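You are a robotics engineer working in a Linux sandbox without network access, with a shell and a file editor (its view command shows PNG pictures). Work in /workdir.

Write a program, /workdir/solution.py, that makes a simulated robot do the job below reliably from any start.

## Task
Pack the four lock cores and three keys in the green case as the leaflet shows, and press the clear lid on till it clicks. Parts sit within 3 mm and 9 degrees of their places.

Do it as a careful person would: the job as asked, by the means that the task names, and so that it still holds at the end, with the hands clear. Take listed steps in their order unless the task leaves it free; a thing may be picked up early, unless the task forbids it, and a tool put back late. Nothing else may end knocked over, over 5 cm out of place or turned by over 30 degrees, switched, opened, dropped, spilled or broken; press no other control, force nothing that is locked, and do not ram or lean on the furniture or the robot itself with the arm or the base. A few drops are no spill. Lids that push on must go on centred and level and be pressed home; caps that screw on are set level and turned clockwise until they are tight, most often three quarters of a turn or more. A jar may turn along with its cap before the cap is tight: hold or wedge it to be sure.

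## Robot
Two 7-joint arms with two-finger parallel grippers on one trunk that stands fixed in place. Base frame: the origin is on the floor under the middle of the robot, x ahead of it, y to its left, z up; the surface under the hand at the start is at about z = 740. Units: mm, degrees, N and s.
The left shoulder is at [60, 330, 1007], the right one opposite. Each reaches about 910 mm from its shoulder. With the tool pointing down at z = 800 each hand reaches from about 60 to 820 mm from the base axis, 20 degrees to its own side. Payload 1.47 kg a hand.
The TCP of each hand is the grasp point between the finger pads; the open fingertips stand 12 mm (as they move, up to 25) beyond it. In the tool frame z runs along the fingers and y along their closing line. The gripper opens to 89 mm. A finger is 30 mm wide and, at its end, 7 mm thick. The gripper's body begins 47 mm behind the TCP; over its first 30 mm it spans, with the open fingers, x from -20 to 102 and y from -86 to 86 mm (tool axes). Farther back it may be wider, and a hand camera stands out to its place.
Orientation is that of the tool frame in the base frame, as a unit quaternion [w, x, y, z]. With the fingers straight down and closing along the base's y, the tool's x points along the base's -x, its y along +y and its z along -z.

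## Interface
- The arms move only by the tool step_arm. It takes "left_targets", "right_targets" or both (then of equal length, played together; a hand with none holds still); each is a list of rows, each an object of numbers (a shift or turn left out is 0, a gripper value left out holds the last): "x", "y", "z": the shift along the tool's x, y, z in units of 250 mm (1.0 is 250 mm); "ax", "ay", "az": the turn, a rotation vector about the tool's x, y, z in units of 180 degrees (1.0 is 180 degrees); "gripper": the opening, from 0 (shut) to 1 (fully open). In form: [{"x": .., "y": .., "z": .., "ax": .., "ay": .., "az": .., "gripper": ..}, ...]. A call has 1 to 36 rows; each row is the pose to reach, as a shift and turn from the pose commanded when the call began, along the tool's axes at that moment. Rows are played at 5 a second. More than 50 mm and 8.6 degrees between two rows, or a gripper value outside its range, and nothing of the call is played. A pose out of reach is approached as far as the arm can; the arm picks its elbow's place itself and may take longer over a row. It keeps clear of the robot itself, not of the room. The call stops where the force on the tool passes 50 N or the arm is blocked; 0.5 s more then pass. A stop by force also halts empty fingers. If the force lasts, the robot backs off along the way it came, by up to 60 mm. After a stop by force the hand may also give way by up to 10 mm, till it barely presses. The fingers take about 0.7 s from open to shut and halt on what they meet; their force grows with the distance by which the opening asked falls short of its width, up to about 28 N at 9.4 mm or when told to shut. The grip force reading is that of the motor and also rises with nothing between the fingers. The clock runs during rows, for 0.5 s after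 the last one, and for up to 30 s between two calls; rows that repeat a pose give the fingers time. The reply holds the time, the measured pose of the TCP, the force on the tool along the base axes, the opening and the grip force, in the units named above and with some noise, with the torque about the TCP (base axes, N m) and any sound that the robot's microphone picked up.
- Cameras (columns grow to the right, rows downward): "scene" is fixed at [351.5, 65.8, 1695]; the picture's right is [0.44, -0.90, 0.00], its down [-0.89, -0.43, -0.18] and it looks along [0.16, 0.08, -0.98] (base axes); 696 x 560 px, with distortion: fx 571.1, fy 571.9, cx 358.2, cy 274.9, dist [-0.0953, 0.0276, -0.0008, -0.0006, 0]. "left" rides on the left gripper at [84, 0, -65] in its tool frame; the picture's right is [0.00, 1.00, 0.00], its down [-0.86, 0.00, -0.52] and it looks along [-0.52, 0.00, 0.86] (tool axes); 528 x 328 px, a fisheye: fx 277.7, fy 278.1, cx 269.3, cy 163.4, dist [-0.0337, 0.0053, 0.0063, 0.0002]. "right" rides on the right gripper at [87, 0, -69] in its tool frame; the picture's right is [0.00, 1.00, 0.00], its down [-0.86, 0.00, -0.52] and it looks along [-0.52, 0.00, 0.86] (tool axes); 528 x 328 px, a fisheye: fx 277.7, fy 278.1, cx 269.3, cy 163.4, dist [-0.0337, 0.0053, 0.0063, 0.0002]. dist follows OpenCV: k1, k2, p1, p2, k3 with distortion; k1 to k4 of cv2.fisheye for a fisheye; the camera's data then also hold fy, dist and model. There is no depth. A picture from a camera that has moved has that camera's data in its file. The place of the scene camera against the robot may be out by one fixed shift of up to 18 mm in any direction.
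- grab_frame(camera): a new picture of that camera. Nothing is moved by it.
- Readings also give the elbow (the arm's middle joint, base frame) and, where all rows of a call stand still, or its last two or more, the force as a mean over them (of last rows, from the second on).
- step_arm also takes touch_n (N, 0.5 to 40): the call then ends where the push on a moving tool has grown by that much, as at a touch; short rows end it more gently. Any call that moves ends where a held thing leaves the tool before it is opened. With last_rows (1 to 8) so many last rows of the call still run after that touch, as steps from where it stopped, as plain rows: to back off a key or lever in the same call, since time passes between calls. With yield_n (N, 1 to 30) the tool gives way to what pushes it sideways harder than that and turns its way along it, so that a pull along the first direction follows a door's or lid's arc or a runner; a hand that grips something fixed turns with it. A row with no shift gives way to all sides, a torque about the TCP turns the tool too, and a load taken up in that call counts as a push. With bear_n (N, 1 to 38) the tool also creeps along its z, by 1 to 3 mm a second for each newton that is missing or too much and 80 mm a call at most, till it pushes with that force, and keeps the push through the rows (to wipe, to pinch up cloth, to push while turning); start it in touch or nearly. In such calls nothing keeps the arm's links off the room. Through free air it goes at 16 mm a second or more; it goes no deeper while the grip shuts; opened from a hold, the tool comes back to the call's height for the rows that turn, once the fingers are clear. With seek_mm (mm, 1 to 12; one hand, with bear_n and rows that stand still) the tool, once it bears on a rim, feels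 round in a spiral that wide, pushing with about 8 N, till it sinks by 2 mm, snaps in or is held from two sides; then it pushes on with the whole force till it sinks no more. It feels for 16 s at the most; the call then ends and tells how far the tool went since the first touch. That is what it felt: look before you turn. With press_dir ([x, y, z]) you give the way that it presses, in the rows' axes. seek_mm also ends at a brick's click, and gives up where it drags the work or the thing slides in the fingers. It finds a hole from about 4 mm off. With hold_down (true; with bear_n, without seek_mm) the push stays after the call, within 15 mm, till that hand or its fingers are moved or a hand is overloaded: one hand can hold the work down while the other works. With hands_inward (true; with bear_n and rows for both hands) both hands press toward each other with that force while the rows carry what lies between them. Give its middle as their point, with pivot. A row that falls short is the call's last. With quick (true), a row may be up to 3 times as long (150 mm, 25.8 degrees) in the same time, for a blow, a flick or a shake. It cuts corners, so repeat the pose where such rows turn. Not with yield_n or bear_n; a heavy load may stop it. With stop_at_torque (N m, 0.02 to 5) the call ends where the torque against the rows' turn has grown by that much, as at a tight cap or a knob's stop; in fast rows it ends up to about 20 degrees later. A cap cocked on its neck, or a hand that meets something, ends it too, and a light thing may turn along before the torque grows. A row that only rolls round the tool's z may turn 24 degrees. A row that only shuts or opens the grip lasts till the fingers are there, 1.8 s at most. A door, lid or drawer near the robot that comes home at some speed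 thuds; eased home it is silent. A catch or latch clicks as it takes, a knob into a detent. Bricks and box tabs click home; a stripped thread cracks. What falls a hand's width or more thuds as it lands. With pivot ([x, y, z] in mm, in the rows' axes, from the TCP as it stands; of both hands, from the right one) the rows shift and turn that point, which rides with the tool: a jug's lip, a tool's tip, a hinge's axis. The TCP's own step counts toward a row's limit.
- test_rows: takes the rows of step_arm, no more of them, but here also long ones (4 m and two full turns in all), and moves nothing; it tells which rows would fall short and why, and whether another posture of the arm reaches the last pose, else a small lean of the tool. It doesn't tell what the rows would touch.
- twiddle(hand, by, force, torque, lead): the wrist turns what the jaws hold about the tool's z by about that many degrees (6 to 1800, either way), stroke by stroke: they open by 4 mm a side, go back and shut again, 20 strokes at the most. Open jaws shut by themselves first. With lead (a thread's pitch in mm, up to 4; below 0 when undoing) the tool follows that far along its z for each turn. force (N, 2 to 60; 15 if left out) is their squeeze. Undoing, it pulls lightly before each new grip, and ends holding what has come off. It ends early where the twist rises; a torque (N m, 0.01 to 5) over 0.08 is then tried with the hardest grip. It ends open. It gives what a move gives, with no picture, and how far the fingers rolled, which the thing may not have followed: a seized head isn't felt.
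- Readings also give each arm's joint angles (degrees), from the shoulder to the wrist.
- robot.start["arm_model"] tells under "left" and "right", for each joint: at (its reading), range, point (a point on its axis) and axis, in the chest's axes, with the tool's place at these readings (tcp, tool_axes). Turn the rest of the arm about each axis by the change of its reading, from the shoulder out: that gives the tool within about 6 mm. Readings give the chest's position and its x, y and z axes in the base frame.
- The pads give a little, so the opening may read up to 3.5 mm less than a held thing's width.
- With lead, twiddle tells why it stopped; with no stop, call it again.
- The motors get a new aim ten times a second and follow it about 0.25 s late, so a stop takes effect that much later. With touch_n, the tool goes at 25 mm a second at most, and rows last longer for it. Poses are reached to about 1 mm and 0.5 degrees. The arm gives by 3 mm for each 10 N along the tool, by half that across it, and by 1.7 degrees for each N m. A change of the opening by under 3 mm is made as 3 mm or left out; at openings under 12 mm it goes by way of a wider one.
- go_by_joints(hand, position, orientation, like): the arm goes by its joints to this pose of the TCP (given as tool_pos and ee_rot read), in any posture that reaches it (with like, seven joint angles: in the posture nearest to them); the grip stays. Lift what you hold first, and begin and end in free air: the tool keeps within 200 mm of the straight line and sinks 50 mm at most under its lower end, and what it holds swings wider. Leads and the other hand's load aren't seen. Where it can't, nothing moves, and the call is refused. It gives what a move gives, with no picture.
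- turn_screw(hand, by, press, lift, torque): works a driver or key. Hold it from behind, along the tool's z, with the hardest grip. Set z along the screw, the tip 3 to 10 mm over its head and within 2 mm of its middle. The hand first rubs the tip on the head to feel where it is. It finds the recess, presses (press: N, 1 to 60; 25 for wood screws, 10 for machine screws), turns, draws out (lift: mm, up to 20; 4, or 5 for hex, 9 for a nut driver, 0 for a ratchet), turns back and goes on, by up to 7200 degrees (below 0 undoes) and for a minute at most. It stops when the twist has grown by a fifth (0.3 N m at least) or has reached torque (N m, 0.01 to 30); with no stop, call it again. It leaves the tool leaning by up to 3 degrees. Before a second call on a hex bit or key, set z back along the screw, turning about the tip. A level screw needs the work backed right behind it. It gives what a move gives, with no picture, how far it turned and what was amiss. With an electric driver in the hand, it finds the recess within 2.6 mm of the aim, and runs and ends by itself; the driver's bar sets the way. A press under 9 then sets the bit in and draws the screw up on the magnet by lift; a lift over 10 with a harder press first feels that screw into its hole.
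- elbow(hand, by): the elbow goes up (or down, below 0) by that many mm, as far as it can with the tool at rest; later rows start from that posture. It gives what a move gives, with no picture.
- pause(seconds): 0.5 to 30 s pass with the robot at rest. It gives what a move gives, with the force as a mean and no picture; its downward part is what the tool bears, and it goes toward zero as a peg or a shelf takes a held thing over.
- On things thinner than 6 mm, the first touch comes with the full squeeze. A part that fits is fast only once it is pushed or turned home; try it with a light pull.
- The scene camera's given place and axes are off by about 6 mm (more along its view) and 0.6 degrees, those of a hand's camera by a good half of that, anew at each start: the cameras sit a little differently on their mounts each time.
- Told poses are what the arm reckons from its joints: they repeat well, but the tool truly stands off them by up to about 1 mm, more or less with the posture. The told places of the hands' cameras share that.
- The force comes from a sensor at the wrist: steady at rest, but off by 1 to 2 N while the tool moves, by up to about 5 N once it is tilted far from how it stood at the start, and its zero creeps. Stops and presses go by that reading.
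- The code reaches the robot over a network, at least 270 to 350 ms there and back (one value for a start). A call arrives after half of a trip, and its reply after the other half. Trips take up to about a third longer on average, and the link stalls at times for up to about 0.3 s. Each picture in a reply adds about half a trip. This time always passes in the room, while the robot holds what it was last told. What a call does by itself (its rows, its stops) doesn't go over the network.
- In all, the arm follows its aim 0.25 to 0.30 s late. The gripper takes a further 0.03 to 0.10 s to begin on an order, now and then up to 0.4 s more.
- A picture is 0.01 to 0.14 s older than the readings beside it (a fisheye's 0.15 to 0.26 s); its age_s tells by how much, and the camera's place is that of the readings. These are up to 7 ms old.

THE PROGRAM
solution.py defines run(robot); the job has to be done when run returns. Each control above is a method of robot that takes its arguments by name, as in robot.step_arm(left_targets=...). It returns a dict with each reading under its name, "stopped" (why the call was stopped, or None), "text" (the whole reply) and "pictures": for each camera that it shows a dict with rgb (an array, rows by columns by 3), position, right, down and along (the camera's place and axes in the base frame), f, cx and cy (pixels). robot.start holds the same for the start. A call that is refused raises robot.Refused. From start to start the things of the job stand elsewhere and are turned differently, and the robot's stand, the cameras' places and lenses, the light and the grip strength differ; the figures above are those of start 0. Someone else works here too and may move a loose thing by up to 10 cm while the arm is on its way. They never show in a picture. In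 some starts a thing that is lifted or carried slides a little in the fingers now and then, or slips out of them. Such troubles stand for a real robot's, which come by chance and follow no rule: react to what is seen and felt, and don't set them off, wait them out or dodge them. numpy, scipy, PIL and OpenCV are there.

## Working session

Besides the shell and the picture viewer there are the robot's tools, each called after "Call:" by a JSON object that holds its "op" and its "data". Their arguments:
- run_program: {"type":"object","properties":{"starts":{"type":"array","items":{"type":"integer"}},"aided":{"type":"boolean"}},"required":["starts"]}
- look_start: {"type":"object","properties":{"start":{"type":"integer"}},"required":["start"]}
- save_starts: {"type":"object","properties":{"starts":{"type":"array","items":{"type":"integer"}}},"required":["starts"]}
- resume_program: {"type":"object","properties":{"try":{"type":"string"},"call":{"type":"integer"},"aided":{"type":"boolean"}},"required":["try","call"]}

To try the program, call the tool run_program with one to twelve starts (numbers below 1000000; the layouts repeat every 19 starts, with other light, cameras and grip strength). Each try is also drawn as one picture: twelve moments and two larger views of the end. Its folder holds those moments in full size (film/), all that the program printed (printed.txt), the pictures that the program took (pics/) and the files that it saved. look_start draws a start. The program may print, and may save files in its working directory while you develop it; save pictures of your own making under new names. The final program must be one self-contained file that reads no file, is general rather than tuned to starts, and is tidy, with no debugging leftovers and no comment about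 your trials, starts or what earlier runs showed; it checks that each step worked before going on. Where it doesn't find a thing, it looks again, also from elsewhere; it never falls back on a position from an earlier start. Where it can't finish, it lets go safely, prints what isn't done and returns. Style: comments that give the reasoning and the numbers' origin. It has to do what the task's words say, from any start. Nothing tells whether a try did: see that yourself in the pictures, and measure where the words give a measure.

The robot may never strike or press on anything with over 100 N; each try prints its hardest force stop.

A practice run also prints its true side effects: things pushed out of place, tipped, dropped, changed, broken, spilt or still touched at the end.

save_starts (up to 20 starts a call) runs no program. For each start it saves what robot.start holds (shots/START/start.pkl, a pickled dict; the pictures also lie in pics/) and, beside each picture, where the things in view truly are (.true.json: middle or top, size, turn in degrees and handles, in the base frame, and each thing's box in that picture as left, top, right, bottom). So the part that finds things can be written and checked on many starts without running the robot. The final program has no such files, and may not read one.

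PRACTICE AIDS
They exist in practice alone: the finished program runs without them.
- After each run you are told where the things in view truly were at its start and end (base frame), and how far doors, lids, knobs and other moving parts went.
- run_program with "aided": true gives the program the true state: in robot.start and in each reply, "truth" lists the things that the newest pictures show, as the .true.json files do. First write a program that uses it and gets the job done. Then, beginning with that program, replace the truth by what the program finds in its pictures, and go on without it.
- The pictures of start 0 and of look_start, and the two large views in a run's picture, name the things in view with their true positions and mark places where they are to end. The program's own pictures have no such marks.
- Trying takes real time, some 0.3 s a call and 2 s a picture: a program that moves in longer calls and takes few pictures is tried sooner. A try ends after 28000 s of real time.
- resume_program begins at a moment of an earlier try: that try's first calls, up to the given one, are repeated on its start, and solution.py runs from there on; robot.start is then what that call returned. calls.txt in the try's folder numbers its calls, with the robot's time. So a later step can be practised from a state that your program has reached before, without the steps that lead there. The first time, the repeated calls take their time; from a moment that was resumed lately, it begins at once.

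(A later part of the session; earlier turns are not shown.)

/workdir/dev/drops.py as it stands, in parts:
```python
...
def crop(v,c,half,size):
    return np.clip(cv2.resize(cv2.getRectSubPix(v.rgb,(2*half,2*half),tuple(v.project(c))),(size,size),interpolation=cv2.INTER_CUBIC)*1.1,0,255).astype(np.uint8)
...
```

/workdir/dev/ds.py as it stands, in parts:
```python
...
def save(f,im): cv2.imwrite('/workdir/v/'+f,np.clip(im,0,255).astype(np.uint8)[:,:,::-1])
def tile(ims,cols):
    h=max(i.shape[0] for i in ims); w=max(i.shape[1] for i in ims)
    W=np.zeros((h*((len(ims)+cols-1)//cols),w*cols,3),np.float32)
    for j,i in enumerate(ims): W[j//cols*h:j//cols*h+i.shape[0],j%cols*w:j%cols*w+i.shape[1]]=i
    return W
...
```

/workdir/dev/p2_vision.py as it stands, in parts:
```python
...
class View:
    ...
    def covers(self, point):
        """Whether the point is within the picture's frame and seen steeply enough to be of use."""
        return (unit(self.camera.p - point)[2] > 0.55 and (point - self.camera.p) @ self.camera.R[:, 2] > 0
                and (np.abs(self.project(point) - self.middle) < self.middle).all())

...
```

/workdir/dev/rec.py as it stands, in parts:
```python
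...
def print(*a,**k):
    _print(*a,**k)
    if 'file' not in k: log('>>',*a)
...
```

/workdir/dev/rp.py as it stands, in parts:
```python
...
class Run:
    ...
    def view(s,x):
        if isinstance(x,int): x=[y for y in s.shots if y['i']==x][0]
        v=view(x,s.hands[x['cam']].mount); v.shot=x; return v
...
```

```bash
cd /workdir; ls runs | tail -12; cat dev/sh.py; cat dev/rp.py; cat dev/lg.py; cat dev/ins.py
```

```text
018_start91
018_start92
018_start93
018_start94
018_start95
019_start87
019_start88
019_start91
019_start92
019_start94
019_start96
019_start97
# python3 sh.py RUN first last [cols] [scale]: tiles the pictures of these calls
from ds import *
L=lg.load(sys.argv[1]); idx=[]
for a in sys.argv[2].split(','):
    a=a.split('-'); idx+=range(int(a[0]),int(a[-1])+1)
cols=int(sys.argv[3]) if len(sys.argv)>3 else 3; sc=float(sys.argv[4]) if len(sys.argv)>4 else 1
ims=[]
for i in idx:
    n,a,r=L[i]
    for c,p in r['pictures'].items():
        if n=='grab_frame' or c+'_targets' in a:
            im=cv2.resize(lg.rgb(p)['rgb'],None,fx=sc,fy=sc,interpolation=cv2.INTER_CUBIC); cv2.putText(im,'%d %s'%(i,c),(30,20),0,.6,(255,255,0),2); ims.append(im)
save('sh.png',tile(ims,cols)); print(len(ims))
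# helpers to rebuild views and room from a logged run of the full program
from ds import *
def att(p):
    y,l=split(p.R); return (int(round(y)),int(round(np.degrees(np.linalg.norm(l)))),int(round(np.degrees(np.arcsin(-p.R[2,0])))))
def log(*a): print(*a)
class Run:
    def __init__(s,name):
        s.L=L=lg.load(name); s.shots=[]; last=L[0][2]
        for i,(n,a,r) in enumerate(L):
            if n!='grab_frame':
                if 'left_tool_pos' in r: last=r
                continue
            c=a['camera']
            if c!='scene': s.shots.append(dict(i=i,tag=r['tag'],cam=c,pic=r['pictures'][c],truth=r.get('truth'),tool=toolpose(last,c),opening=last[c+'_gripper_width']))
        class R: start=L[0][2]
        s.hands={k:Hand(R,k) for k in('left','right')}
        f='/workdir/dev/cache_%s.pkl'%name.split('/')[-1]
        if __import__('os').path.exists(f): cal=pickle.load(open(f,'rb'))
        else:
            cal={}; board=find_board([View(lg.rgb([r for n,a,r in L if n=='grab_frame'][0]['pictures']['scene']))]); g=board@Pose((-50,0,27))
            for k in('right','left'):
                sh=[x for x in s.shots if x['cam']==k and 'calibrate' in x['tag']][:5]; g=spot_case(view(sh[0]),g,60)
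                m,g=calibrate([view(x) for x in sh[1:]],g); cal[k]=(m.fix.p,m.fix.R,m.cast,g.p,g.R)
            pickle.dump(cal,open(f,'wb'))
        for k,v in cal.items(): s.hands[k].mount=Mount(Pose(*v[:2]),v[2]); s.hands[k].case=Pose(*v[3:])
        s.room=Room(s.hands['left'].case)
    def view(s,x):
        if isinstance(x,int): x=[y for y in s.shots if y['i']==x][0]
        v=view(x,s.hands[x['cam']].mount); v.shot=x; return v
    def views(s,a,b,tag=None): return [s.view(x) for x in s.shots if a<=x['i']<=b and (tag is None or tag in x['tag'])]
import pickle,glob,cv2,numpy as np,os
def load(run):
    d=glob.glob('/workdir/runs/%s*'%run)[0] if not os.path.isdir(run) else run
    log=pickle.load(open(d+'/log.pkl','rb'))
    fs=sorted(glob.glob(d+'/pics/*.png'),key=lambda f:int(os.path.basename(f).split('_')[0]))
    first={os.path.basename(f)[4:-4]:f for f in fs[:3]}; rest=fs[3:]; k=0
    for i,(n,a,r) in enumerate(log):
        for c,p in r['pictures'].items():
            if i==0: p['file']=first.get(c)
            else:
                p['file']=rest[k]; assert rest[k].endswith(c+'.png'); k+=1
    return log
def rgb(p):
    p=dict(p); p['rgb']=np.ascontiguousarray(cv2.imread(p['file'])[:,:,::-1]); return p
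from rp import *
import re
def make(n,room): return Core(room,Pose()) if 'core' in n or 'matched' in n else Lid(room,Pose()) if 'lid' in n else Key(room,Pose(),'fitting' in n or 'brass' in n)
def inspects(pat):
    for d in sorted(glob.glob('/workdir/runs/'+pat)):
        n=d.split('/')[-1]
        ls=open(d+'/log.txt').read().split('\n'); r=None; name=None
        for l in ls:
            m=re.match(r'\[\d+\|\d+\] plan (lock core|black key|brass key|lid)',l)
            if m: name=m[1]
            m=re.match(r'\[(\d+)\|\d+\] measured \[(.*?)\] \[(.*?)\]',l)
            if not m: continue
            r=r or Run(n); i=int(m[1]); p=np.array(m[3].split(),float); dp=np.array(m[2].split(),float)
            sh=[x for x in r.shots if x['i']<=i and 'inspect' in x['tag']][-2:]; hv=[x for x in r.shots if i<x['i']<i+12 and 'pick' in x['tag']][:1]
            key={'lock core':'matched','lid':'lid'}.get(name,'key')
            T=[t for x in sh+hv for t in x['truth'] if key in t['name']]
            if not T: continue
            t=min(T,key=lambda t:np.linalg.norm((np.array(t['centre'])-p)[:2]))
            yield dict(run=r,n=n,name=name,old=p,before=p-dp,truth=t,shots=sh,hover=hv)

from drops import crop,drops
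def draw(v,t,half,size,txt=''):
    c=t.middle; im=crop(v,c,half,size); px=(v.project(t.pose(t.edges(t.pose,v).points))-v.project(c)+half)*size/2/half
    for p in px: cv2.circle(im,tuple(np.round(p).astype(int)),1,(255,0,0),-1)
    cv2.putText(im,txt,(3,14),0,.45,(255,255,0),1); return im
```

```bash
cd /workdir; cat runs/019_start94/log.txt | cut -c1-220 | head -150
```

```text
[77|101] stock lid 0.8 [ 733. -160.  772.] True
[77|101] stock lock core 1.08 [628. 177. 754.] True
[77|101] stock lock core 1.07 [518. -45. 762.] True
[77|101] stock lock core 0.95 [514.   2. 762.] True
[77|101] stock lock core 0.83 [ 536. -110.  762.] True
[78|101] plan lock core left hold 0  final True cost 1.4 pick (45, 0, 0) place (30, 0, 0) goal [-12.1  42.   16. ]
[87|138] measured lock core 2 0.87  [627.  178.5 753.6] moved 1.7 tilt 0 0
[88|138] plan lock core left hold 0  final True cost 1.4 pick (135, 0, 0) place (120, 0, 0) goal [-12.1  42.   16. ]
[92|146] >> the lock core seems to have been moved; trying again
[94|148] plan lock core left hold 0  final True cost 3.0 pick (-75, 6, -6) place (-90, 6, -6) goal [-12.1  42.   16. ]
[102|164] measured lock core 2 0.16 LOST [627.  178.5 753.6] moved 0.0 tilt 0 0
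[120|188] hunt lock core 70 4 [((0.41), [567, 102, 769]), ((0.37), [624, 101, 767]), ((0.29), [701, 189, 755]), ((0.25), [624, 125, 756])]
[120|188] hunt lock core 135 4 [((0.69), [722, 197, 747]), ((0.48), [746, 287, 793]), ((0.47), [576, 104, 776]), ((0.37), [526, 280, 793])]
[137|223] measured lock core 4 0.86  [721.6 197.7 747.8] moved 1.3 tilt 84 -161
[138|223] plan lock core left hold 0  final False cost 13.3 pick (-161, 65, -65) place (165, 19, 19) goal [-150.1   39.6   -9. ]
[147|241] gripped 16.8 24.7 [ 0.1 -0.4 -0.4] off [0.4 0.1 0.5]
[151|247] INJECT lock core 8 14 [537.8  32.4 860.5]
[152|248] >> dropped on purpose; trying again
[173|276] hunt lock core 70 4 [((0.58), [507, 31, 747]), ((0.45), [566, 44, 774]), ((0.44), [564, -31, 768]), ((0.43), [557, 89, 772])]
[173|276] hunt lock core 135 4 [((0.58), [507, 31, 747]), ((0.52), [579, -39, 787]), ((0.51), [568, -64, 774]), ((0.5), [563, -31, 767])]
[190|310] measured lock core 4 0.57  [506.   30.4 753.5] moved 25.2 tilt 126 180
[210|339] measured lock core 4 0.48 LOST [578.9 -39.4 787. ] moved 0.0 tilt 180 -14
[246|376] hunt lock core None 4 []
[252|397] drag [-22.  12.   0.] (-60, 0, 0) [ 0.1  0.3 -2.1] [-0.3 -0.2  0.2]
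[253|400] dragged [-22.3  12.6 -11.3] [-0.3 -0.5 -0.2] None
[272|423] hunt lock core 70 4 [((0.71), [494, 34, 751]), ((0.4), [515, -14, 756]), ((0.39), [508, 18, 756]), ((0.35), [554, 93, 770])]
[290|453] measured lock core 4 0.71  [493.7  35.2 752.1] moved 1.4 tilt 180 -8
[293|460] plan lock core right hold 1  final False cost 28.7 pick (-8, 24, 24) place (150, 72, -72) goal [-138.5   32.9  -27.3]
[311|486] measured lock core 4 0.64  [493.5  36.6 751.9] moved 1.4 tilt 180 2
[312|486] plan lock core right hold 1  final False cost 29.9 pick (2, 24, 24) place (150, 72, -72) goal [-138.5   32.9  -27.3]
[321|502] gripped 12.5 24.9 [-0.2  0.1 -0.1] off [ 0.1 -0.2 -0.1]
[326|516] set down [ 0.3 -0.   2.2] [-0.6 -0.2  0.8] 12.5
[329|519] plan lock core right hold 0 low final False cost 12.5 pick (150, 12, 12) place (165, 72, -72) goal [-150.3  119.6   -9. ]
[346|545] measured lock core 4 0.78  [439.5 -37.5 747.3] moved 3.7 tilt 84 -29
[347|545] plan lock core right hold 0 low final False cost 12.5 pick (151, 12, 12) place (165, 72, -72) goal [-150.3  119.6   -9. ]
[355|560] ground [-0.  -0.1 -1. ] [-0.1 -0.1  0.3]
[358|564] gripped 16.8 24.7 [-0.2 -0.2  0.2] off [0.3 0.  1. ]
[361|566] ** step_arm stopped in row 1 (right hand): the held thing left the tool; the commanded pose is now the measured one None
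[361|566] >> the right arm was stopped on its way (stopped in row 1 (right hand): the held thing left the tool; the commanded pose is now the measured one); trying again
[379|590] hunt lock core 70 4 [((0.46), [511, -62, 757]), ((0.45), [511, -91, 762]), ((0.42), [511, -35, 758]), ((0.4), [507, -41, 783])]
[379|590] hunt lock core 135 4 [((0.75), [462, -165, 747]), ((0.51), [554, 91, 770]), ((0.51), [551, -124, 762]), ((0.47), [513, -64, 756])]
[396|624] measured lock core 4 1.0  [ 462.7 -165.9  747.3] moved 0.7 tilt 84 -175
[399|631] plan lock core left hold 0 low final False cost 13.8 pick (-175, 65, -65) place (-165, 19, 19) goal [-150.1   39.6   -9. ]
[415|655] measured lock core 4 0.98  [ 463.2 -167.2  747.2] moved 1.2 tilt 84 -176
[416|655] plan lock core left hold 0  final False cost 12.5 pick (-176, 65, -65) place (-165, 19, 19) goal [-150.1   39.6   -9. ]
[425|672] gripped 16.3 24.5 [ 0.1 -0.6  0.3] off [ 0.1 -0.1 -0.1]
[426|674] ** step_arm stopped in row 4 (left hand): the held thing left the tool; the commanded pose is now the measured one None
[426|674] >> the left arm was stopped on its way (stopped in row 4 (left hand): the held thing left the tool; the commanded pose is now the measured one); trying again
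[449|706] hunt lock core 70 4 [((0.72), [393, -241, 747]), ((0.41), [522, -102, 757]), ((0.37), [515, -121, 756]), ((0.25), [496, -236, 747])]
[466|735] measured lock core 4 0.97  [ 393.  -240.7  747.2] moved 0.1 tilt 84 50
[467|735] plan lock core right hold 0 low final False cost 14.3 pick (50, 45, -45) place (105, 39, 39) goal [-150.3  119.6   -9. ]
[475|757] ground [-0.   0.1 -0.7] [ 0.  -0.4  0.4]
[478|760] gripped 16.8 24.6 [ 0.  -0.6  0. ] off [-0.5  0.1  0.5]
[479|762] ** step_arm stopped in row 4 (right hand): the held thing left the tool; the commanded pose is now the measured one None
[479|762] >> the right arm was stopped on its way (stopped in row 4 (right hand): the held thing left the tool; the commanded pose is now the measured one); trying again
[501|792] hunt lock core 70 4 [((0.96), [396, -233, 747]), ((0.18), [386, -251, 747])]
[519|821] measured lock core 4 0.95  [ 396.7 -233.3  747.7] moved 0.5 tilt 84 41
[523|831] plan lock core left hold 0 low final False cost 16.0 pick (-139, 30, 30) place (-120, 54, -54) goal [-150.3  119.6   -9. ]
[540|859] measured lock core 4 0.88  [ 396.6 -234.7  747.5] moved 1.6 tilt 84 41
[541|859] plan lock core left hold 0 low final False cost 13.6 pick (41, 45, -45) place (45, 39, 39) goal [-149.9  -40.4   -9. ]
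[549|880] ground [ 0.5 -0.1 -0.5] [-0.1 -0.1  1. ]
[552|884] gripped 16.8 24.7 [ 0.3 -0.2  0.3] off [-0.6 -0.5  0.1]
[556|891] ** step_arm stopped in row 11 (left hand): the held thing left the tool; the commanded pose is now the measured one None
[556|891] >> the left arm was stopped on its way (stopped in row 11 (left hand): the held thing left the tool; the commanded pose is now the measured one); trying again
[578|919] hunt lock core 70 4 [((0.68), [501, -93, 747]), ((0.22), [495, -208, 747]), ((0.22), [494, -183, 747]), ((0.22), [499, -138, 761])]
[596|950] measured lock core 4 0.52 LOST [500.7 -93.5 747.3] moved 0.0 tilt 84 14
[596|950] hunt lock core 135 4 [((0.67), [501, -94, 747]), ((0.47), [508, -75, 756]), ((0.46), [551, -186, 788]), ((0.46), [563, -184, 774])]
[633|994] hunt lock core None 4 [((0.41), [531, -72, 762])]
[667|1036] hunt lock core None 4 [((0.55), [515, -68, 762])]
[686|1069] measured lock core 4 0.5 LOST [514.6 -68.  762.5] moved 0.0 tilt 0 0
[686|1069] >> a lock core is nowhere to be seen; trying again
[704|1091] hunt lock core 70 4 [((0.64), [501, -93, 747]), ((0.24), [495, -135, 746]), ((0.22), [495, -175, 747]), ((0.22), [494, -194, 747])]
[723|1121] measured lock core 4 0.46 LOST [500.7 -93.2 747.3] moved 0.0 tilt 84 13
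[723|1121] hunt lock core 135 4 [((0.62), [501, -94, 747]), ((0.52), [549, -122, 764]), ((0.46), [551, -185, 788]), ((0.42), [510, -75, 756])]
[741|1154] measured lock core 4 0.34 LOST [ 549.  -122.3  764.2] moved 0.0 tilt 84 132
[777|1192] hunt lock core None 4 [((0.5), [516, -89, 762]), ((0.4), [526, -68, 762])]
[811|1236] hunt lock core None 4 []
[811|1236] >> a lock core is nowhere to be seen; trying again
[828|1264] hunt lock core 70 4 [((0.57), [501, -93, 747]), ((0.23), [500, -135, 760]), ((0.21), [495, -188, 747]), ((0.15), [509, -208, 754])]
[828|1264] hunt lock core 135 4 [((0.55), [501, -93, 747]), ((0.47), [563, -185, 774]), ((0.46), [551, -185, 788]), ((0.45), [549, -123, 764])]
[847|1300] measured lock core 4 0.42 LOST [500.9 -92.6 747.3] moved 0.0 tilt 84 16
[883|1340] hunt lock core None 4 []
[917|1382] hunt lock core None 4 [((0.54), [515, -68, 762])]
[934|1413] measured lock core 4 0.46 LOST [514.6 -67.5 762.5] moved 0.0 tilt 0 0
[934|1413] >> a lock core is nowhere to be seen; trying again
[936|1415] plan lock core right hold 0  final True cost 1.4 pick (180, 0, 0) place (-180, 0, 0) goal [-12.1  42.   16. ]
[945|1432] measured lock core 2 0.93  [513.7   4.3 763. ] moved 2.1 tilt 0 0
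[946|1432] plan lock core right hold 0  final True cost 1.4 pick (180, 0, 0) place (-180, 0, 0) goal [-12.1  42.   16. ]
[953|1445] gripped 16.8 24.8 [-0.7 -0.4  0. ] off [ 0.5  0.2 -0.4]
[954|1447] ** step_arm stopped in row 4 (right hand): the held thing left the tool; the commanded pose is now the measured one None
[954|1447] >> the right arm was stopped on its way (stopped in row 4 (right hand): the held thing left the tool; the commanded pose is now the measured one); trying again
[972|1470] hunt lock core 70 4 [((0.96), [486, 6, 747]), ((0.52), [518, -64, 760]), ((0.44), [564, 46, 774]), ((0.3), [505, -55, 783])]
[990|1507] measured lock core 4 0.93  [486.3   5.6 747.6] moved 0.4 tilt 84 0
[991|1507] plan lock core right hold 0 low final False cost 25.2 pick (180, 24, 24) place (150, 60, -60) goal [-150.3  119.6   -9. ]
[999|1524] ground [-0.1 -0.2 -1.3] [-0.3 -0.8  0.6]
[1002|1528] gripped 16.8 25.1 [-0.3 -0.3  0.8] off [0.5 0.1 1.2]
[1007|1538] set down [ 0.9  0.2 -0.5] [-0.8 -0.1  0.8] 16.8
[1010|1541] plan lock core right hold 0  final True cost 1.3 pick (135, 0, 0) place (120, 0, 0) goal [-12.1  42.   16. ]
[1019|1556] measured lock core 2 0.83  [440.8  38.7 754.2] moved 1.5 tilt 0 0
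[1020|1556] plan lock core right hold 0  final True cost 1.3 pick (-45, 0, 0) place (-60, 0, 0) goal [-12.1  42.   16. ]
[1027|1574] gripped 16.8 24.8 [-0.5 -0.5 -0.2] off [-0.1 -0.  -0.3]
[1032|1580] case [-0.2  0.2  0.3] 0.03 0.83
[1035|1586] above [ 0.3 -0.4 -0. ]
[1037|1590] poke 0 0 True 11.2 of 11.0 [-0.6 -0.5 -0.6] [-0.3  0.5 -0.2]
[1044|1600] felt -1.1 [-0.8 -0.6  0.4] (-60, 0, 0)
[1046|1602] plan lock core right hold 0  final True cost 1.4 pick (90, 0, 0) place (90, 0, 0) goal [-12.  14.  16.]
[1055|1617] measured lock core 2 0.76  [517.9 -42.8 762.5] moved 2.0 tilt 0 0
[1056|1617] plan lock core right hold 0  final True cost 1.4 pick (90, 0, 0) place (90, 0, 0) goal [-12.  14.  16.]
[1063|1630] gripped 16.8 24.9 [-0.5 -0.7 -0.3] off [-0.2 -0.3  0.3]
[1068|1634] case [-0.1 -0.4  0.5] 0.14 0.94
[1071|1640] above [-0.3  0.  -0. ]
[1073|1644] poke 0 0 True 10.7 of 11.0 [-0.5 -0.4 -0.2] [-0.3  0.2  0.3]
[1080|1654] felt -1.3 [-0.8 -0.8  0.3] (90, 10, -10)
[1082|1656] plan lock core right hold 0  final True cost 1.7 pick (165, 0, 0) place (90, 0, 0) goal [-12. -14.  16.]
[1091|1668] measured lock core 2 0.93  [ 535.4 -108.8  761.6] moved 1.9 tilt 0 0
[1092|1668] plan lock core right hold 0  final True cost 1.8 pick (-165, 0, 0) place (-90, 0, 0) goal [-12. -14.  16.]
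[1099|1680] gripped 16.8 25.1 [-0.5 -0.5 -0.1] off [ 0.2 -0.1 -0.4]
[1104|1686] case [-0.2 -0.4 -0.6] 0.15 0.99
[1107|1692] above [-0.   0.2 -0. ]
[1109|1696] poke 0 0 True 12.1 of 11.0 [-0.6 -0.8 -0.5] [-0.1 -0.3 -1.1]
[1116|1706] felt -0.2 [-0.8 -0.5  0.4] (-90, 10, 10)
[1135|1729] hunt lock core 70 4 [((0.51), [502, -92, 747]), ((0.24), [499, -137, 761]), ((0.19), [508, -149, 747]), ((0.04), [428, -209, 754])]
[1135|1729] hunt lock core 135 4 [((0.5), [502, -92, 747]), ((0.46), [551, -185, 788]), ((0.45), [564, -36, 790]), ((0.37), [509, -75, 756])]
[1169|1771] hunt lock core None 4 [((0.52), [518, -89, 762]), ((0.34), [527, -69, 762])]
[1188|1803] measured lock core 4 0.45 LOST [518.2 -88.8 762.5] moved 0.0 tilt 0 0
[1224|1841] hunt lock core None 4 []
[1224|1841] >> a lock core is nowhere to be seen; trying again
[1242|1868] hunt lock core 70 4 [((0.53), [501, -92, 747]), ((0.23), [500, -141, 758]), ((0.21), [494, -194, 747]), ((0.16), [509, -204, 754])]
[1242|1868] hunt lock core 135 4 [((0.52), [501, -92, 747]), ((0.47), [559, -189, 767]), ((0.45), [551, -186, 788]), ((0.38), [569, -80, 793])]
[1261|1904] measured lock core 4 0.36 LOST [501.3 -92.3 747.3] moved 0.0 tilt 84 17
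[1297|1941] hunt lock core None 4 [((0.36), [531, -80, 762])]
[1332|1985] hunt lock core None 4 [((0.46), [514, -68, 762])]
[1332|1985] >> a lock core is nowhere to be seen; trying again
[1349|2013] hunt lock core 70 4 [((0.53), [501, -93, 747]), ((0.22), [495, -136, 747]), ((0.22), [495, -197, 747]), ((0.21), [512, -143, 754])]
[1349|2013] hunt lock core 135 4 [((0.5), [501, -93, 747]), ((0.44), [551, -184, 788]), ((0.42), [556, -243, 789]), ((0.41), [567, -267, 762])]
[1383|2058] hunt lock core None 4 [((0.51), [517, -88, 762]), ((0.37), [527, -69, 762])]
[1417|2099] hunt lock core None 4 [((0.35), [516, -81, 762])]
[1417|2099] >> a lock core is nowhere to be seen; trying again
[1434|2126] hunt lock core 70 4 [((0.51), [501, -93, 747]), ((0.23), [500, -136, 759]), ((0.22), [495, -195, 747]), ((0.03), [430, -193, 754])]
[1434|2126] hunt lock core 135 4 [((0.48), [501, -93, 747]), ((0.47), [564, -34, 790]), ((0.45), [551, -185, 788]), ((0.4), [560, -190, 767])]
[1468|2171] hunt lock core None 4 [((0.32), [531, -72, 762])]
[1504|2214] hunt lock core None 4 [((0.39), [515, -76, 762])]
[1504|2214] >> a lock core is nowhere to be seen; trying again
[1521|2240] hunt lock core 70 4 [((0.51), [501, -92, 747]), ((0.21), [500, -135, 758]), ((0.21), [495, -178, 747]), ((0.21), [495, -197, 747])]
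[1521|2240] hunt lock core 135 4 [((0.49), [501, -92, 747]), ((0.43), [561, -185, 776]), ((0.39), [569, -77, 794]), ((0.36), [560, -213, 794])]
[1555|2285] hunt lock core None 4 [((0.45), [517, -88, 762]), ((0.36), [527, -68, 762])]
[1590|2329] hunt lock core None 4 []
[1590|2329] >> a lock core is nowhere to be seen; trying again
[1607|2354] hunt lock core 70 4 [((0.54), [501, -93, 747]), ((0.22), [496, -131, 747]), ((0.22), [494, -161, 747]), ((0.19), [511, -143, 754])]
[1607|2354] hunt lock core 135 4 [((0.52), [501, -93, 747]), ((0.48), [564, -185, 774]), ((0.46), [551, -185, 788]), ((0.38), [558, -212, 794])]
```

```bash
cd /workdir/dev; python3 - <<'E'
from ins import *
r=Run('019_start94')
ims=[]
for x in r.shots:
    if 560<=x['i']<=725 and 'look_at' in x['tag'] and ('inspect' in x['tag'] or x['i']<580):
        v=r.view(x); c=np.array([501,-93,748.]); 
        if v.covers(c):
            im=crop(v,c,45,300); cv2.putText(im,str(x['i']),(3,14),0,.45,(255,255,0),1); ims.append(im)
        T=[t for t in x['truth'] if 'matched' in t['name'] or 'core' in t['name']]
        if x['i'] in (596,578,723): print([(t['name'],t['centre'],t.get('tilt'),t.get('turn')) for t in T])
save('sh.png',tile(ims[:16],4))
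print(r.room.board.p, r.room.case.p, r.room.case.yaw)
E
```

```text
[('matched core', [514.0, 3.0, 762.0], 0, None), ('matched core', [502.0, -92.0, 751.0], 62, None), ('matched core', [536.0, -110.0, 762.0], 0, None), ('matched core', [518.0, -44.0, 762.0], 0, None), ('core case', [590.0, -80.0, 762.0], 0, None), ('core set kit board', [640.0, -80.0, 751.0], 0, None)]
[('matched core', [514.0, 3.0, 762.0], 0, None), ('matched core', [502.0, -92.0, 751.0], 62, None), ('matched core', [536.0, -110.0, 762.0], 0, None), ('matched core', [518.0, -44.0, 762.0], 0, None), ('core case', [590.0, -80.0, 762.0], 0, None), ('core set kit board', [640.0, -80.0, 751.0], 0, None), ('core set leaflet', [911.0, -40.0, 873.0], 0, None)]
[('matched core', [514.0, 3.0, 762.0], 0, None), ('matched core', [502.0, -92.0, 751.0], 62, None), ('matched core', [536.0, -110.0, 762.0], 0, None), ('matched core', [518.0, -44.0, 762.0], 0, None), ('core case', [590.0, -80.0, 762.0], 0, None), ('core set kit board', [640.0, -80.0, 751.0], 0, None), ('core set leaflet', [911.0, -40.0, 873.0], 0, None)]
[639.91538662 -80.42800671 749.        ] [589.91556286 -80.56076215 776.        ] 0.15212670880161788
```

View /workdir/v/sh.png

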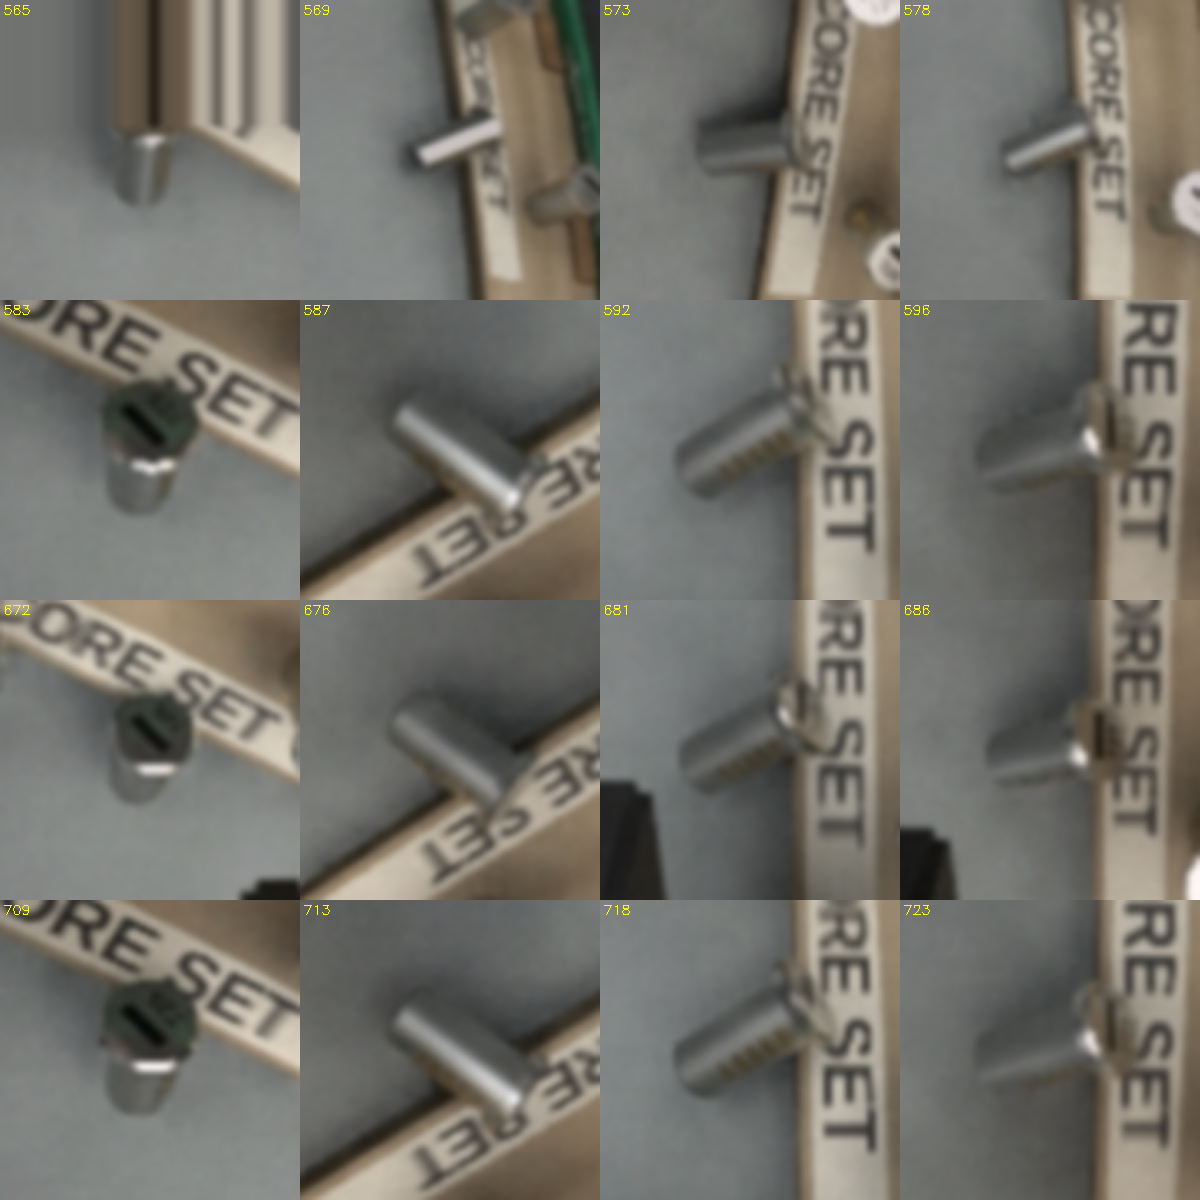

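```bash
cd /workdir; for s in 88 96 97; do echo == $s; grep -n -A14 "INJECT brass" runs/019_start$s/log.txt | cut -c1-190 | head -24; done
```

```text
== 88
104:[641|1073] INJECT brass key 2 3 [ 559. -101.  885.]
105-[642|1075] >> dropped on purpose; trying again
106-[660|1097] hunt brass key 70 4 [((0.74), [536, -100, 759]), ((0.43), [515, -86, 766]), ((0.41), [561, -55, 779]), ((0.38), [516, -108, 755])]
107-[677|1131] measured brass key 4 0.78  [536.3 -99.6 758.6] moved 1.7 tilt 90 -175
108-[682|1144] >> the fingertips did not find the brass key; trying again
109-[700|1169] measured brass key 4 0.72  [536.2 -99.9 757.6] moved 0.3 tilt 88 -176
110-[705|1183] >> the fingertips did not find the brass key; trying again
111-[723|1208] measured brass key 4 0.69  [536.1 -99.7 758.4] moved 0.5 tilt 89 -175
112-[728|1222] >> the fingertips did not find the brass key; trying again
113-[748|1249] measured brass key 4 0.64  [536.3 -99.5 759. ] moved 0.3 tilt 91 -175
114-[754|1268] >> the fingertips did not find the brass key; trying again
115-[774|1297] measured brass key 4 0.62  [536.1 -99.6 758. ] moved 0.3 tilt 88 -175
116-[779|1314] >> the fingertips did not find the brass key; trying again
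117-[798|1342] measured brass key 4 0.6  [536.2 -99.9 757.5] moved 1.2 tilt 84 -176
118-[803|1356] >> the fingertips did not find the brass key; trying again
== 96
129:[844|1357] INJECT brass key 2 3 [ 610.8 -100.5  883.8]
130-[845|1358] >> dropped on purpose; trying again
131-[863|1380] hunt brass key 70 4 [((0.77), [587, -100, 757]), ((0.43), [613, -54, 780]), ((0.42), [567, -109, 754]), ((0.41), [566, -89, 764])]
132-[880|1415] measured brass key 4 0.79  [587.1 -99.8 757.8] moved 2.5 tilt 93 -172
133-[885|1429] drag [ 68. -18.   0.] (-90, 10, 10) [ 0.   0.2 -7.4] [0.1 0.1 0.2]
134-[886|1434] dragged [ 67.  -16.   -9.6] [-5.5  1.6  6.1] None
135-[905|1457] hunt brass key 70 4 [((0.79), [587, -100, 758]), ((0.38), [616, -59, 786]), ((0.37), [652, -44, 762]), ((0.34), [572, -112, 757])]
136-[923|1495] measured brass key 4 0.82  [ 587.4 -100.9  757.3] moved 1.3 tilt 92 -178
137-[928|1509] drag [ 68. -18.   0.] (-90, 10, 10) [ 0.2  0.3 -7.4] [ 0.  -0.1  0.2]
138-[929|1514] dragged [ 65.9 -17.   -9.4] [-6.3  1.4  6.9] None
139-[948|1538] hunt brass key 70 4 [((0.79), [587, -100, 757]), ((0.38), [617, -60, 786]), ((0.35), [651, -45, 762]), ((0.34), [573, -114, 752])]
140-[966|1577] measured brass key 4 0.82  [ 587.8 -100.2  757. ] moved 1.4 tilt 91 -175
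141-[971|1591] drag [ 68. -18.   0.] (-90, 10, 10) [ 0.1  0.4 -6.9] [0.3 0.1 0. ]
142-[972|1596] dragged [ 66.7 -16.4  -9.6] [-5.9  1.5  6.7] None
143-[991|1619] hunt brass key 70 4 [((0.78), [587, -100, 758]), ((0.38), [651, -44, 763]), ((0.38), [616, -60, 786]), ((0.35), [573, -114, 752])]
== 97
79:[451|718] INJECT brass key 2 3 [ 609.2 -150.3  884.5]
80-[452|720] >> dropped on purpose; trying again
81-[470|741] hunt brass key 70 4 [((0.72), [584, -151, 758]), ((0.4), [610, -106, 777]), ((0.32), [610, -129, 776]), ((0.3), [602, -146, 763])]
82-[487|778] measured brass key 4 0.74  [ 584.8 -151.1  757.5] moved 1.3 tilt 85 179
83-[492|792] >> the fingertips did not find the brass key; trying again
84-[510|817] measured brass key 4 0.68  [ 584.8 -151.1  756.9] moved 0.5 tilt 84 178
85-[515|831] >> the fingertips did not find the brass key; trying again
86-[533|856] measured brass key 4 0.64  [ 585.  -151.3  757.7] moved 1.4 tilt 83 179
87-[538|869] >> the fingertips did not find the brass key; trying again
88-[556|895] measured brass key 4 0.59  [ 584.8 -151.1  757.2] moved 0.4 tilt 82 179
89-[561|909] >> the fingertips did not find the brass key; trying again
90-[579|935] measured brass key 4 0.58  [ 584.8 -151.2  757.4] moved 0.9 tilt 85 179
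91-[584|948] >> the fingertips did not find the brass key; trying again
92-[603|976] measured brass key 4 0.59  [ 584.8 -151.1  757.4] moved 0.2 tilt 84 179
93-[608|989] >> the fingertips did not find the brass key; trying again
```

```bash
cd /workdir/dev; python3 - <<'E'
from ins import *
ims=[]
for n in ('88','96','97'):
    r=Run('019_start'+n)
    sh=[x for x in r.shots if 'inspect' in x['tag']][-4:]
    T=[t for x in sh for t in x['truth'] if 'fitting' in t['name']]
    t=T[-1]; print(n,t, r.room.case.p, r.room.case.yaw)
    for x in sh:
        v=r.view(x); im=crop(v,np.array(t['centre']),60,300); cv2.putText(im,n+' '+str(x['i']),(3,14),0,.45,(255,255,0),1); ims.append(im)
save('sh.png',tile(ims[:16],4))
E
```

```text
88 {'name': 'fitting key', 'centre': [537.0, -98.0, 757.0], 'size': [22.0, 3.0, 48.0], 'yaw': -90.0, 'tilt': 86, 'foot_top_z': [747.0, 767.0]} [539.38748525 -29.96327341 776.        ] 0.2782752584950542
96 {'name': 'fitting key', 'centre': [591.0, -101.0, 756.0], 'size': [22.0, 3.0, 48.0], 'yaw': -94.0, 'tilt': 88, 'foot_top_z': [748.0, 764.0]} [590.11752391 -29.92917704 776.        ] -0.24726793998367158
97 {'name': 'fitting key', 'centre': [586.0, -150.0, 756.0], 'size': [22.0, 3.0, 48.0], 'yaw': -97.0, 'tilt': 85, 'foot_top_z': [746.0, 766.0]} [589.65877553 -79.37111453 776.        ] -0.11647627384209215
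```

View /workdir/v/sh.png

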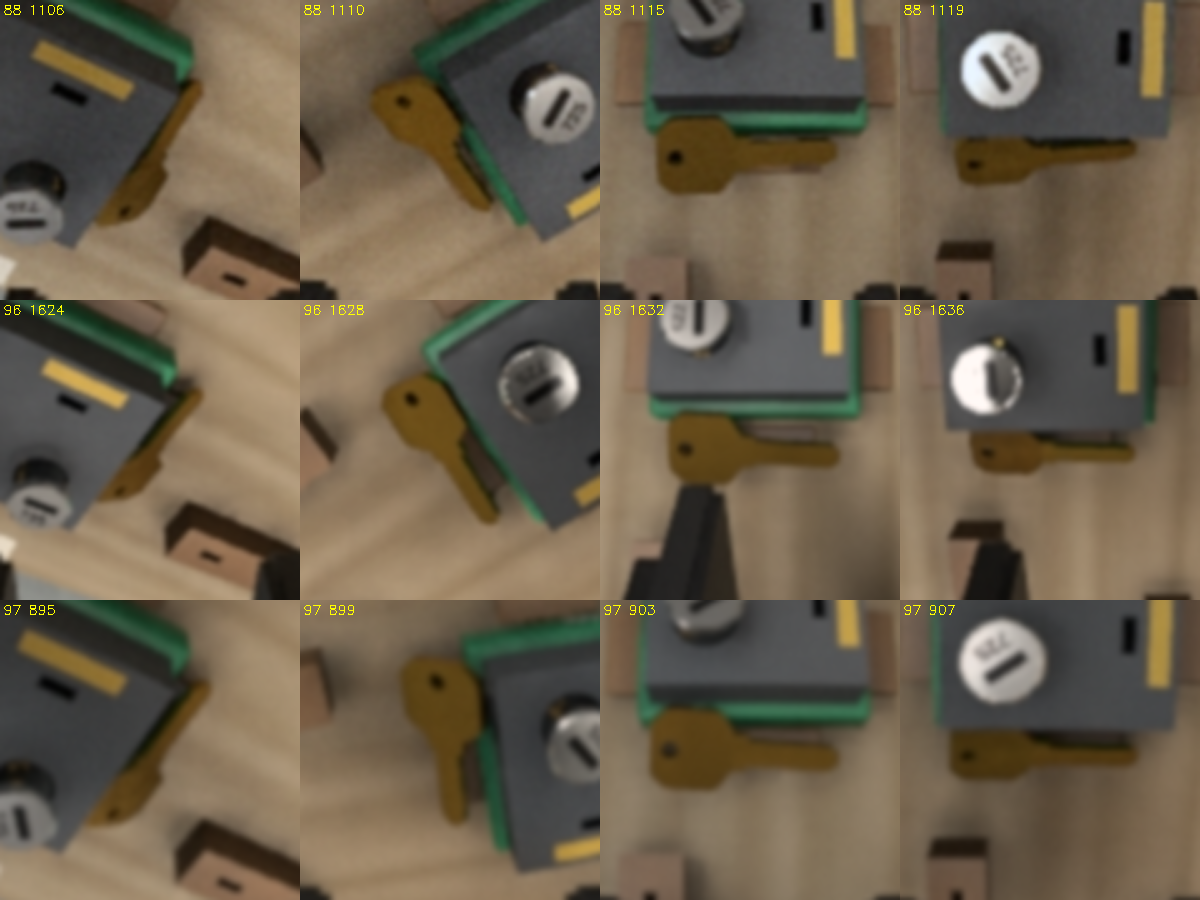

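```bash
cd /workdir; for s in 87 91; do echo == $s; grep -A9 "INJECT" runs/019_start$s/log.txt | cut -c1-170 | head -44; done; which gcc cc g++ clang tcc; python3 -c "import numba" ; python3 -c "import mujoco"; python3 -c "import pybullet"; pip list 2>/dev/null | head -30
```

```text
== 87
[245|377] INJECT black key 2 4 [ 583.8 -115.9  884.7]
[246|378] >> dropped on purpose; trying again
[264|399] hunt black key 70 4 [((0.61), [581, -102, 787]), ((0.44), [569, -109, 800]), ((0.41), [565, -118, 784]), ((0.22), [604, -111, 779])]
[281|436] measured black key 4 0.58  [ 581.3 -102.5  787.3] moved 1.5 tilt 90 -150
[281|436] hunt black key 135 4 [((0.58), [581, -104, 785]), ((0.53), [562, -231, 783]), ((0.43), [569, -109, 800]), ((0.38), [566, -37, 787])]
[297|474] measured black key 4 0.43 LOST [ 562.  -231.1  783.4] moved 0.0 tilt 78 -88
[333|515] hunt black key None 4 [((0.68), [780, -450, 755]), ((0.56), [800, -452, 749]), ((0.55), [564, -92, 773]), ((0.53), [582, -103, 789])]
[352|579] measured black key 4 0.32 LOST [ 780.5 -450.3  754.7] moved 0.0 tilt 102 -8
[369|609] measured black key 4 0.37 LOST [ 800.  -451.6  748.9] moved 0.0 tilt 78 173
[387|635] measured black key 4 0.6  [ 581.1 -102.4  787.7] moved 15.5 tilt 90 -150
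--
[807|1443] INJECT black key 1 6 [ 569.5 -209.8  884.9]
[808|1445] >> dropped on purpose; trying again
[826|1466] hunt black key 70 4 [((0.68), [545, -209, 760]), ((0.43), [591, -140, 773]), ((0.39), [535, -222, 752]), ((0.23), [623, -229, 789])]
[843|1502] measured black key 4 0.8  [ 544.6 -209.1  760.5] moved 1.2 tilt 112 180
[848|1515] drag [-61. -35.   0.] (-90, 0, 0) [ 0.6 -0.7 -3.6] [0.6 0.3 0.6]
[849|1520] dragged [-56.5 -33.8 -18.6] [3.6 2.5 6.6] None
[850|1522] >> the right arm was stopped on its way (None); trying again
[868|1543] hunt black key 70 4 [((0.72), [545, -210, 760]), ((0.27), [508, -282, 751]), ((0.26), [509, -222, 751]), ((0.25), [555, -234, 766])]
[885|1578] measured black key 4 0.82  [ 544.8 -209.2  760.2] moved 0.4 tilt 111 -180
[890|1592] drag [-68.  18.   0.] (-90, 0, 0) [ 0.1 -0.5 -2.9] [0.2 0.  0.7]
== 91
[244|399] INJECT black key 2 4 [ 532.6 -115.4  884. ]
[245|401] >> dropped on purpose; trying again
[264|426] hunt black key 70 4 [((0.63), [565, -67, 778]), ((0.47), [563, -95, 778]), ((0.42), [512, -51, 773]), ((0.34), [516, -59, 793])]
[282|466] measured black key 4 0.64  [565.3 -68.  779. ] moved 1.1 tilt 90 -92
[283|466] plan black key right hold 1 low final False cost 13.9 pick (-92, 6, -6) place (180, 6, -6) goal [-174.3  119.6  -33.5]
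[290|479] ground [ 0.2 -0.1  2.6] [ 0.8 -0.1  0.8]
[293|483] gripped 22.0 28.1 [ 0.6 -0.1  0.4] off [ 0.2  0.2 -2.6]
[298|493] set down [-0.   0.6  0.5] [0.5 0.3 0.6] 22.0
[301|496] plan black key right hold 1 low final True cost 19.1 pick (-180, 65, -65) place (-180, 25, 25) goal [14.9 38.  27. ]
[318|521] measured black key 4 0.73  [388.6  39.5 742.9] moved 0.9 tilt 90 180
--
[371|603] INJECT black key 1 5 [ 520.4 -212.3  884.7]
[372|605] >> dropped on purpose; trying again
[390|629] hunt black key 70 4 [((0.69), [490, -213, 760]), ((0.43), [536, -140, 764]), ((0.37), [468, -222, 752]), ((0.23), [572, -230, 784])]
[407|667] measured black key 4 0.77  [ 490.5 -213.5  760.5] moved 1.1 tilt 112 172
[412|684] drag [-70.   0.   0.] (90, 0, 0) [-0.3 -0.2 -4.1] [0.4 1.4 0.3]
[413|689] dragged [-66.   -0.4 -18.2] [4.2 2.1 6. ] None
[414|691] >> the left arm was stopped on its way (None); trying again
[434|717] hunt black key 70 4 [((0.7), [491, -213, 760]), ((0.4), [477, -225, 752]), ((0.22), [495, -200, 773]), ((0.22), [460, -217, 766])]
[451|754] measured black key 4 0.77  [ 491.4 -213.8  759.7] moved 1.0 tilt 109 172
[456|772] drag [-61. -35.   0.] (90, 0, 0) [ 0.3 -0.3 -3.1] [0.2 1.5 0.4]which: no gcc in (/usr/local/sbin:/usr/local/bin:/usr/sbin:/usr/bin:/sbin:/bin)
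which: no cc in (/usr/local/sbin:/usr/local/bin:/usr/sbin:/usr/bin:/sbin:/bin)
which: no g++ in (/usr/local/sbin:/usr/local/bin:/usr/sbin:/usr/bin:/sbin:/bin)
which: no clang in (/usr/local/sbin:/usr/local/bin:/usr/sbin:/usr/bin:/sbin:/bin)
which: no tcc in (/usr/local/sbin:/usr/local/bin:/usr/sbin:/usr/bin:/sbin:/bin)
Traceback (most recent call last):
  File "<string>", line 1, in <module>
    import numba
ModuleNotFoundError: No module named 'numba'
Traceback (most recent call last):
  File "<string>", line 1, in <module>
    import pybullet
ModuleNotFoundError: No module named 'pybullet'
```

```bash
cd /workdir/dev; cat t_16.py | head -60; cat ds.py; cat drops.py | head -40
```

```text
from ins import *
D=drops(); P={**pickle.load(open('poses0.pkl','rb')),**pickle.load(open('poses1.pkl','rb'))}
def simulate(room,H,t,seat):
    pl=Planner(room,H); out=[]
    for k in range(5):
        plan=next(pl.plans(t,seat,H[0]),None)
        if plan is None:
            dr=pl.drag(t)
            if dr is None: out.append('NONE'); break
            out.append('drag %s %s'%(dr[2].round()[:2].astype(int).tolist(),att(dr[1])[::2])); t.pose=t.pose.shifted(dr[2]); continue
        g=plan.grip; out.append('%s h%d%s %.0f %s>%s%s'%(plan.hand.side[0],[h is g.hold for h in t.holds].index(True),'L'*int(g.low),plan.cost,att(plan.pick)[::2],att(plan.place)[::2],' s%d'%round(plan.goal.p[2]-seat.p[2]) if plan.final else ''))
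        t.pose=plan.goal
        if plan.final: break
    return ' | '.join(out).replace(', ',',')
def packed(room,t):
    room.things=[t]; t.lost=False
    n={'lock core':2,'black key':5,'brass key':6,'lid':7}[t.name]
    for i in range(n):
        u=make(['core']*4+['black']*2+['brass'] and (['core']*4+['black']*2+['brass'])[i],room); u.pose=u.nests()[i if i<4 else i-4]; u.lost=False; u.packed=True; room.things.append(u)
    return t.nests()[{'lock core':2,'black key':1,'brass key':2,'lid':0}[t.name]]
if __name__=='__main__':
  for k in sorted(P):
    if k%2!=int(sys.argv[1]) or k not in (24,45): continue
    d=D[k]; r=d['run']; t=make(d['name'],r.room); t.pose=Pose(*P[k]); seat=packed(r.room,t); t0=time.time()
    r.room.leaflet=r.room.board@Pose((175,0,-9))
    rel=r.room.case.inverse()(t.middle).round().astype(int).tolist()
    print(k,d['name'][:3],int(r.room.case.p[0]),rel,int(d['tilt']),simulate(r.room,list(r.hands.values()),t,seat),'%.0fs'%(time.time()-t0))
import lg,glob,pickle,numpy as np,cv2,sys,time
src=''.join(open('/workdir/dev/'+f).read() for f in sorted(__import__('os').listdir('/workdir/dev')) if f[0]=='p' and f[1].isdigit() and f.endswith('.py'))
exec(compile(src,'sol','exec'))
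RUNS=sorted(glob.glob('/workdir/runs/00[789]_start*'),key=lambda s:int(s.split('start')[1]))+['/workdir/runs/006_start28']
def toolpose(r,side):
    w,x,y,z=r[side+'_ee_rot']; return Pose(r[side+'_tool_pos'],Rotation.from_quat([x,y,z,w]).as_matrix())
def shots(run):
    L=lg.load(run); out=[]; last=L[0][2]; truth=[]
    for n,a,r in L:
        truth+=r.get('truth',[])
        if n!='grab_frame': last=r; continue
        c=a['camera']; s=dict(tag=r['tag'],cam=c,pic=r['pictures'][c],truth=r.get('truth'))
        if c!='scene': s.update(tool=toolpose(last,c),opening=last[c+'_gripper_width'])
        out.append(s)
    T=[]
    for t in truth:
        if not any(u['name']==t['name'] and np.linalg.norm(np.array(u['centre'])-t['centre'])<6 for u in T): T.append(t)
    return out,T
def view(s,fix=None):
    return View(lg.rgb(s['pic']),fix or Mount(Pose(),np.ones(3)),s.get('tool'),s.get('opening'))
def get(T,n): return [t for t in T if n in t['name']]
def save(f,im): cv2.imwrite('/workdir/v/'+f,np.clip(im,0,255).astype(np.uint8)[:,:,::-1])
def tile(ims,cols):
    h=max(i.shape[0] for i in ims); w=max(i.shape[1] for i in ims)
    W=np.zeros((h*((len(ims)+cols-1)//cols),w*cols,3),np.float32)
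    for j,i in enumerate(ims): W[j//cols*h:j//cols*h+i.shape[0],j%cols*w:j%cols*w+i.shape[1]]=i
    return W
def fixes(run):
    f=pickle.load(open('/workdir/dev/fix.pkl','rb'))[run]; return {k:Pose(*v) if len(v)==2 else Mount(Pose(*v[:2]),v[2]) for k,v in f.items()}
from rp import *
import re
def drops(pat='015'):
    out=[]
    for d in sorted(glob.glob('/workdir/runs/%s*'%pat)):
        n=d.split('/')[-1]; r=None; ls=open(d+'/log.txt').read().split('\n')
        for k,l in enumerate(ls):
            m=re.match(r'\[(\d+)\|\d+\] DROP (\S+) (\[.*?\]) (\S+) (\S+)',l)
            if m:
                r=r or Run(n); i=int(m[1]); e=[int(x[1:].split('|')[0]) for x in ls[k:] if 'END' in x][0]
                out.append(dict(run=r,n=n[-2:],name=m[2],c=np.array(eval(m[3])),yaw=float(m[4]),tilt=float(m[5]),far=[x for x in r.shots if i-5<=x['i']<=i and 'document' in x['tag']],near=[x for x in r.shots if i<x['i']<=e]))
    return out
def crop(v,c,half,size):
    return np.clip(cv2.resize(cv2.getRectSubPix(v.rgb,(2*half,2*half),tuple(v.project(c))),(size,size),interpolation=cv2.INTER_CUBIC)*1.1,0,255).astype(np.uint8)
if __name__=='__main__':
    D=drops(); ims=[]; lids=[]
    for k,d in enumerate(D):
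        if abs(d['c'][2]-773)<1 and d['name']!='lid' or d['name']=='matched' and d['tilt']<3 and d['c'][2]<765: continue
        for x in d['near'][:2 if d['name']=='lid' else 1]:
            im=crop(d['run'].view(x),d['c'],130 if d['name']=='lid' else 65,200); cv2.putText(im,'%d %s t%d z%d'%(k,d['n'],d['tilt'],d['c'][2]),(3,14),0,.5,(255,255,0),1); (lids if d['name']=='lid' else ims).append(im)
    save('a.png',tile(ims+lids,8)); print(len(D),len(ims),len(lids))
```

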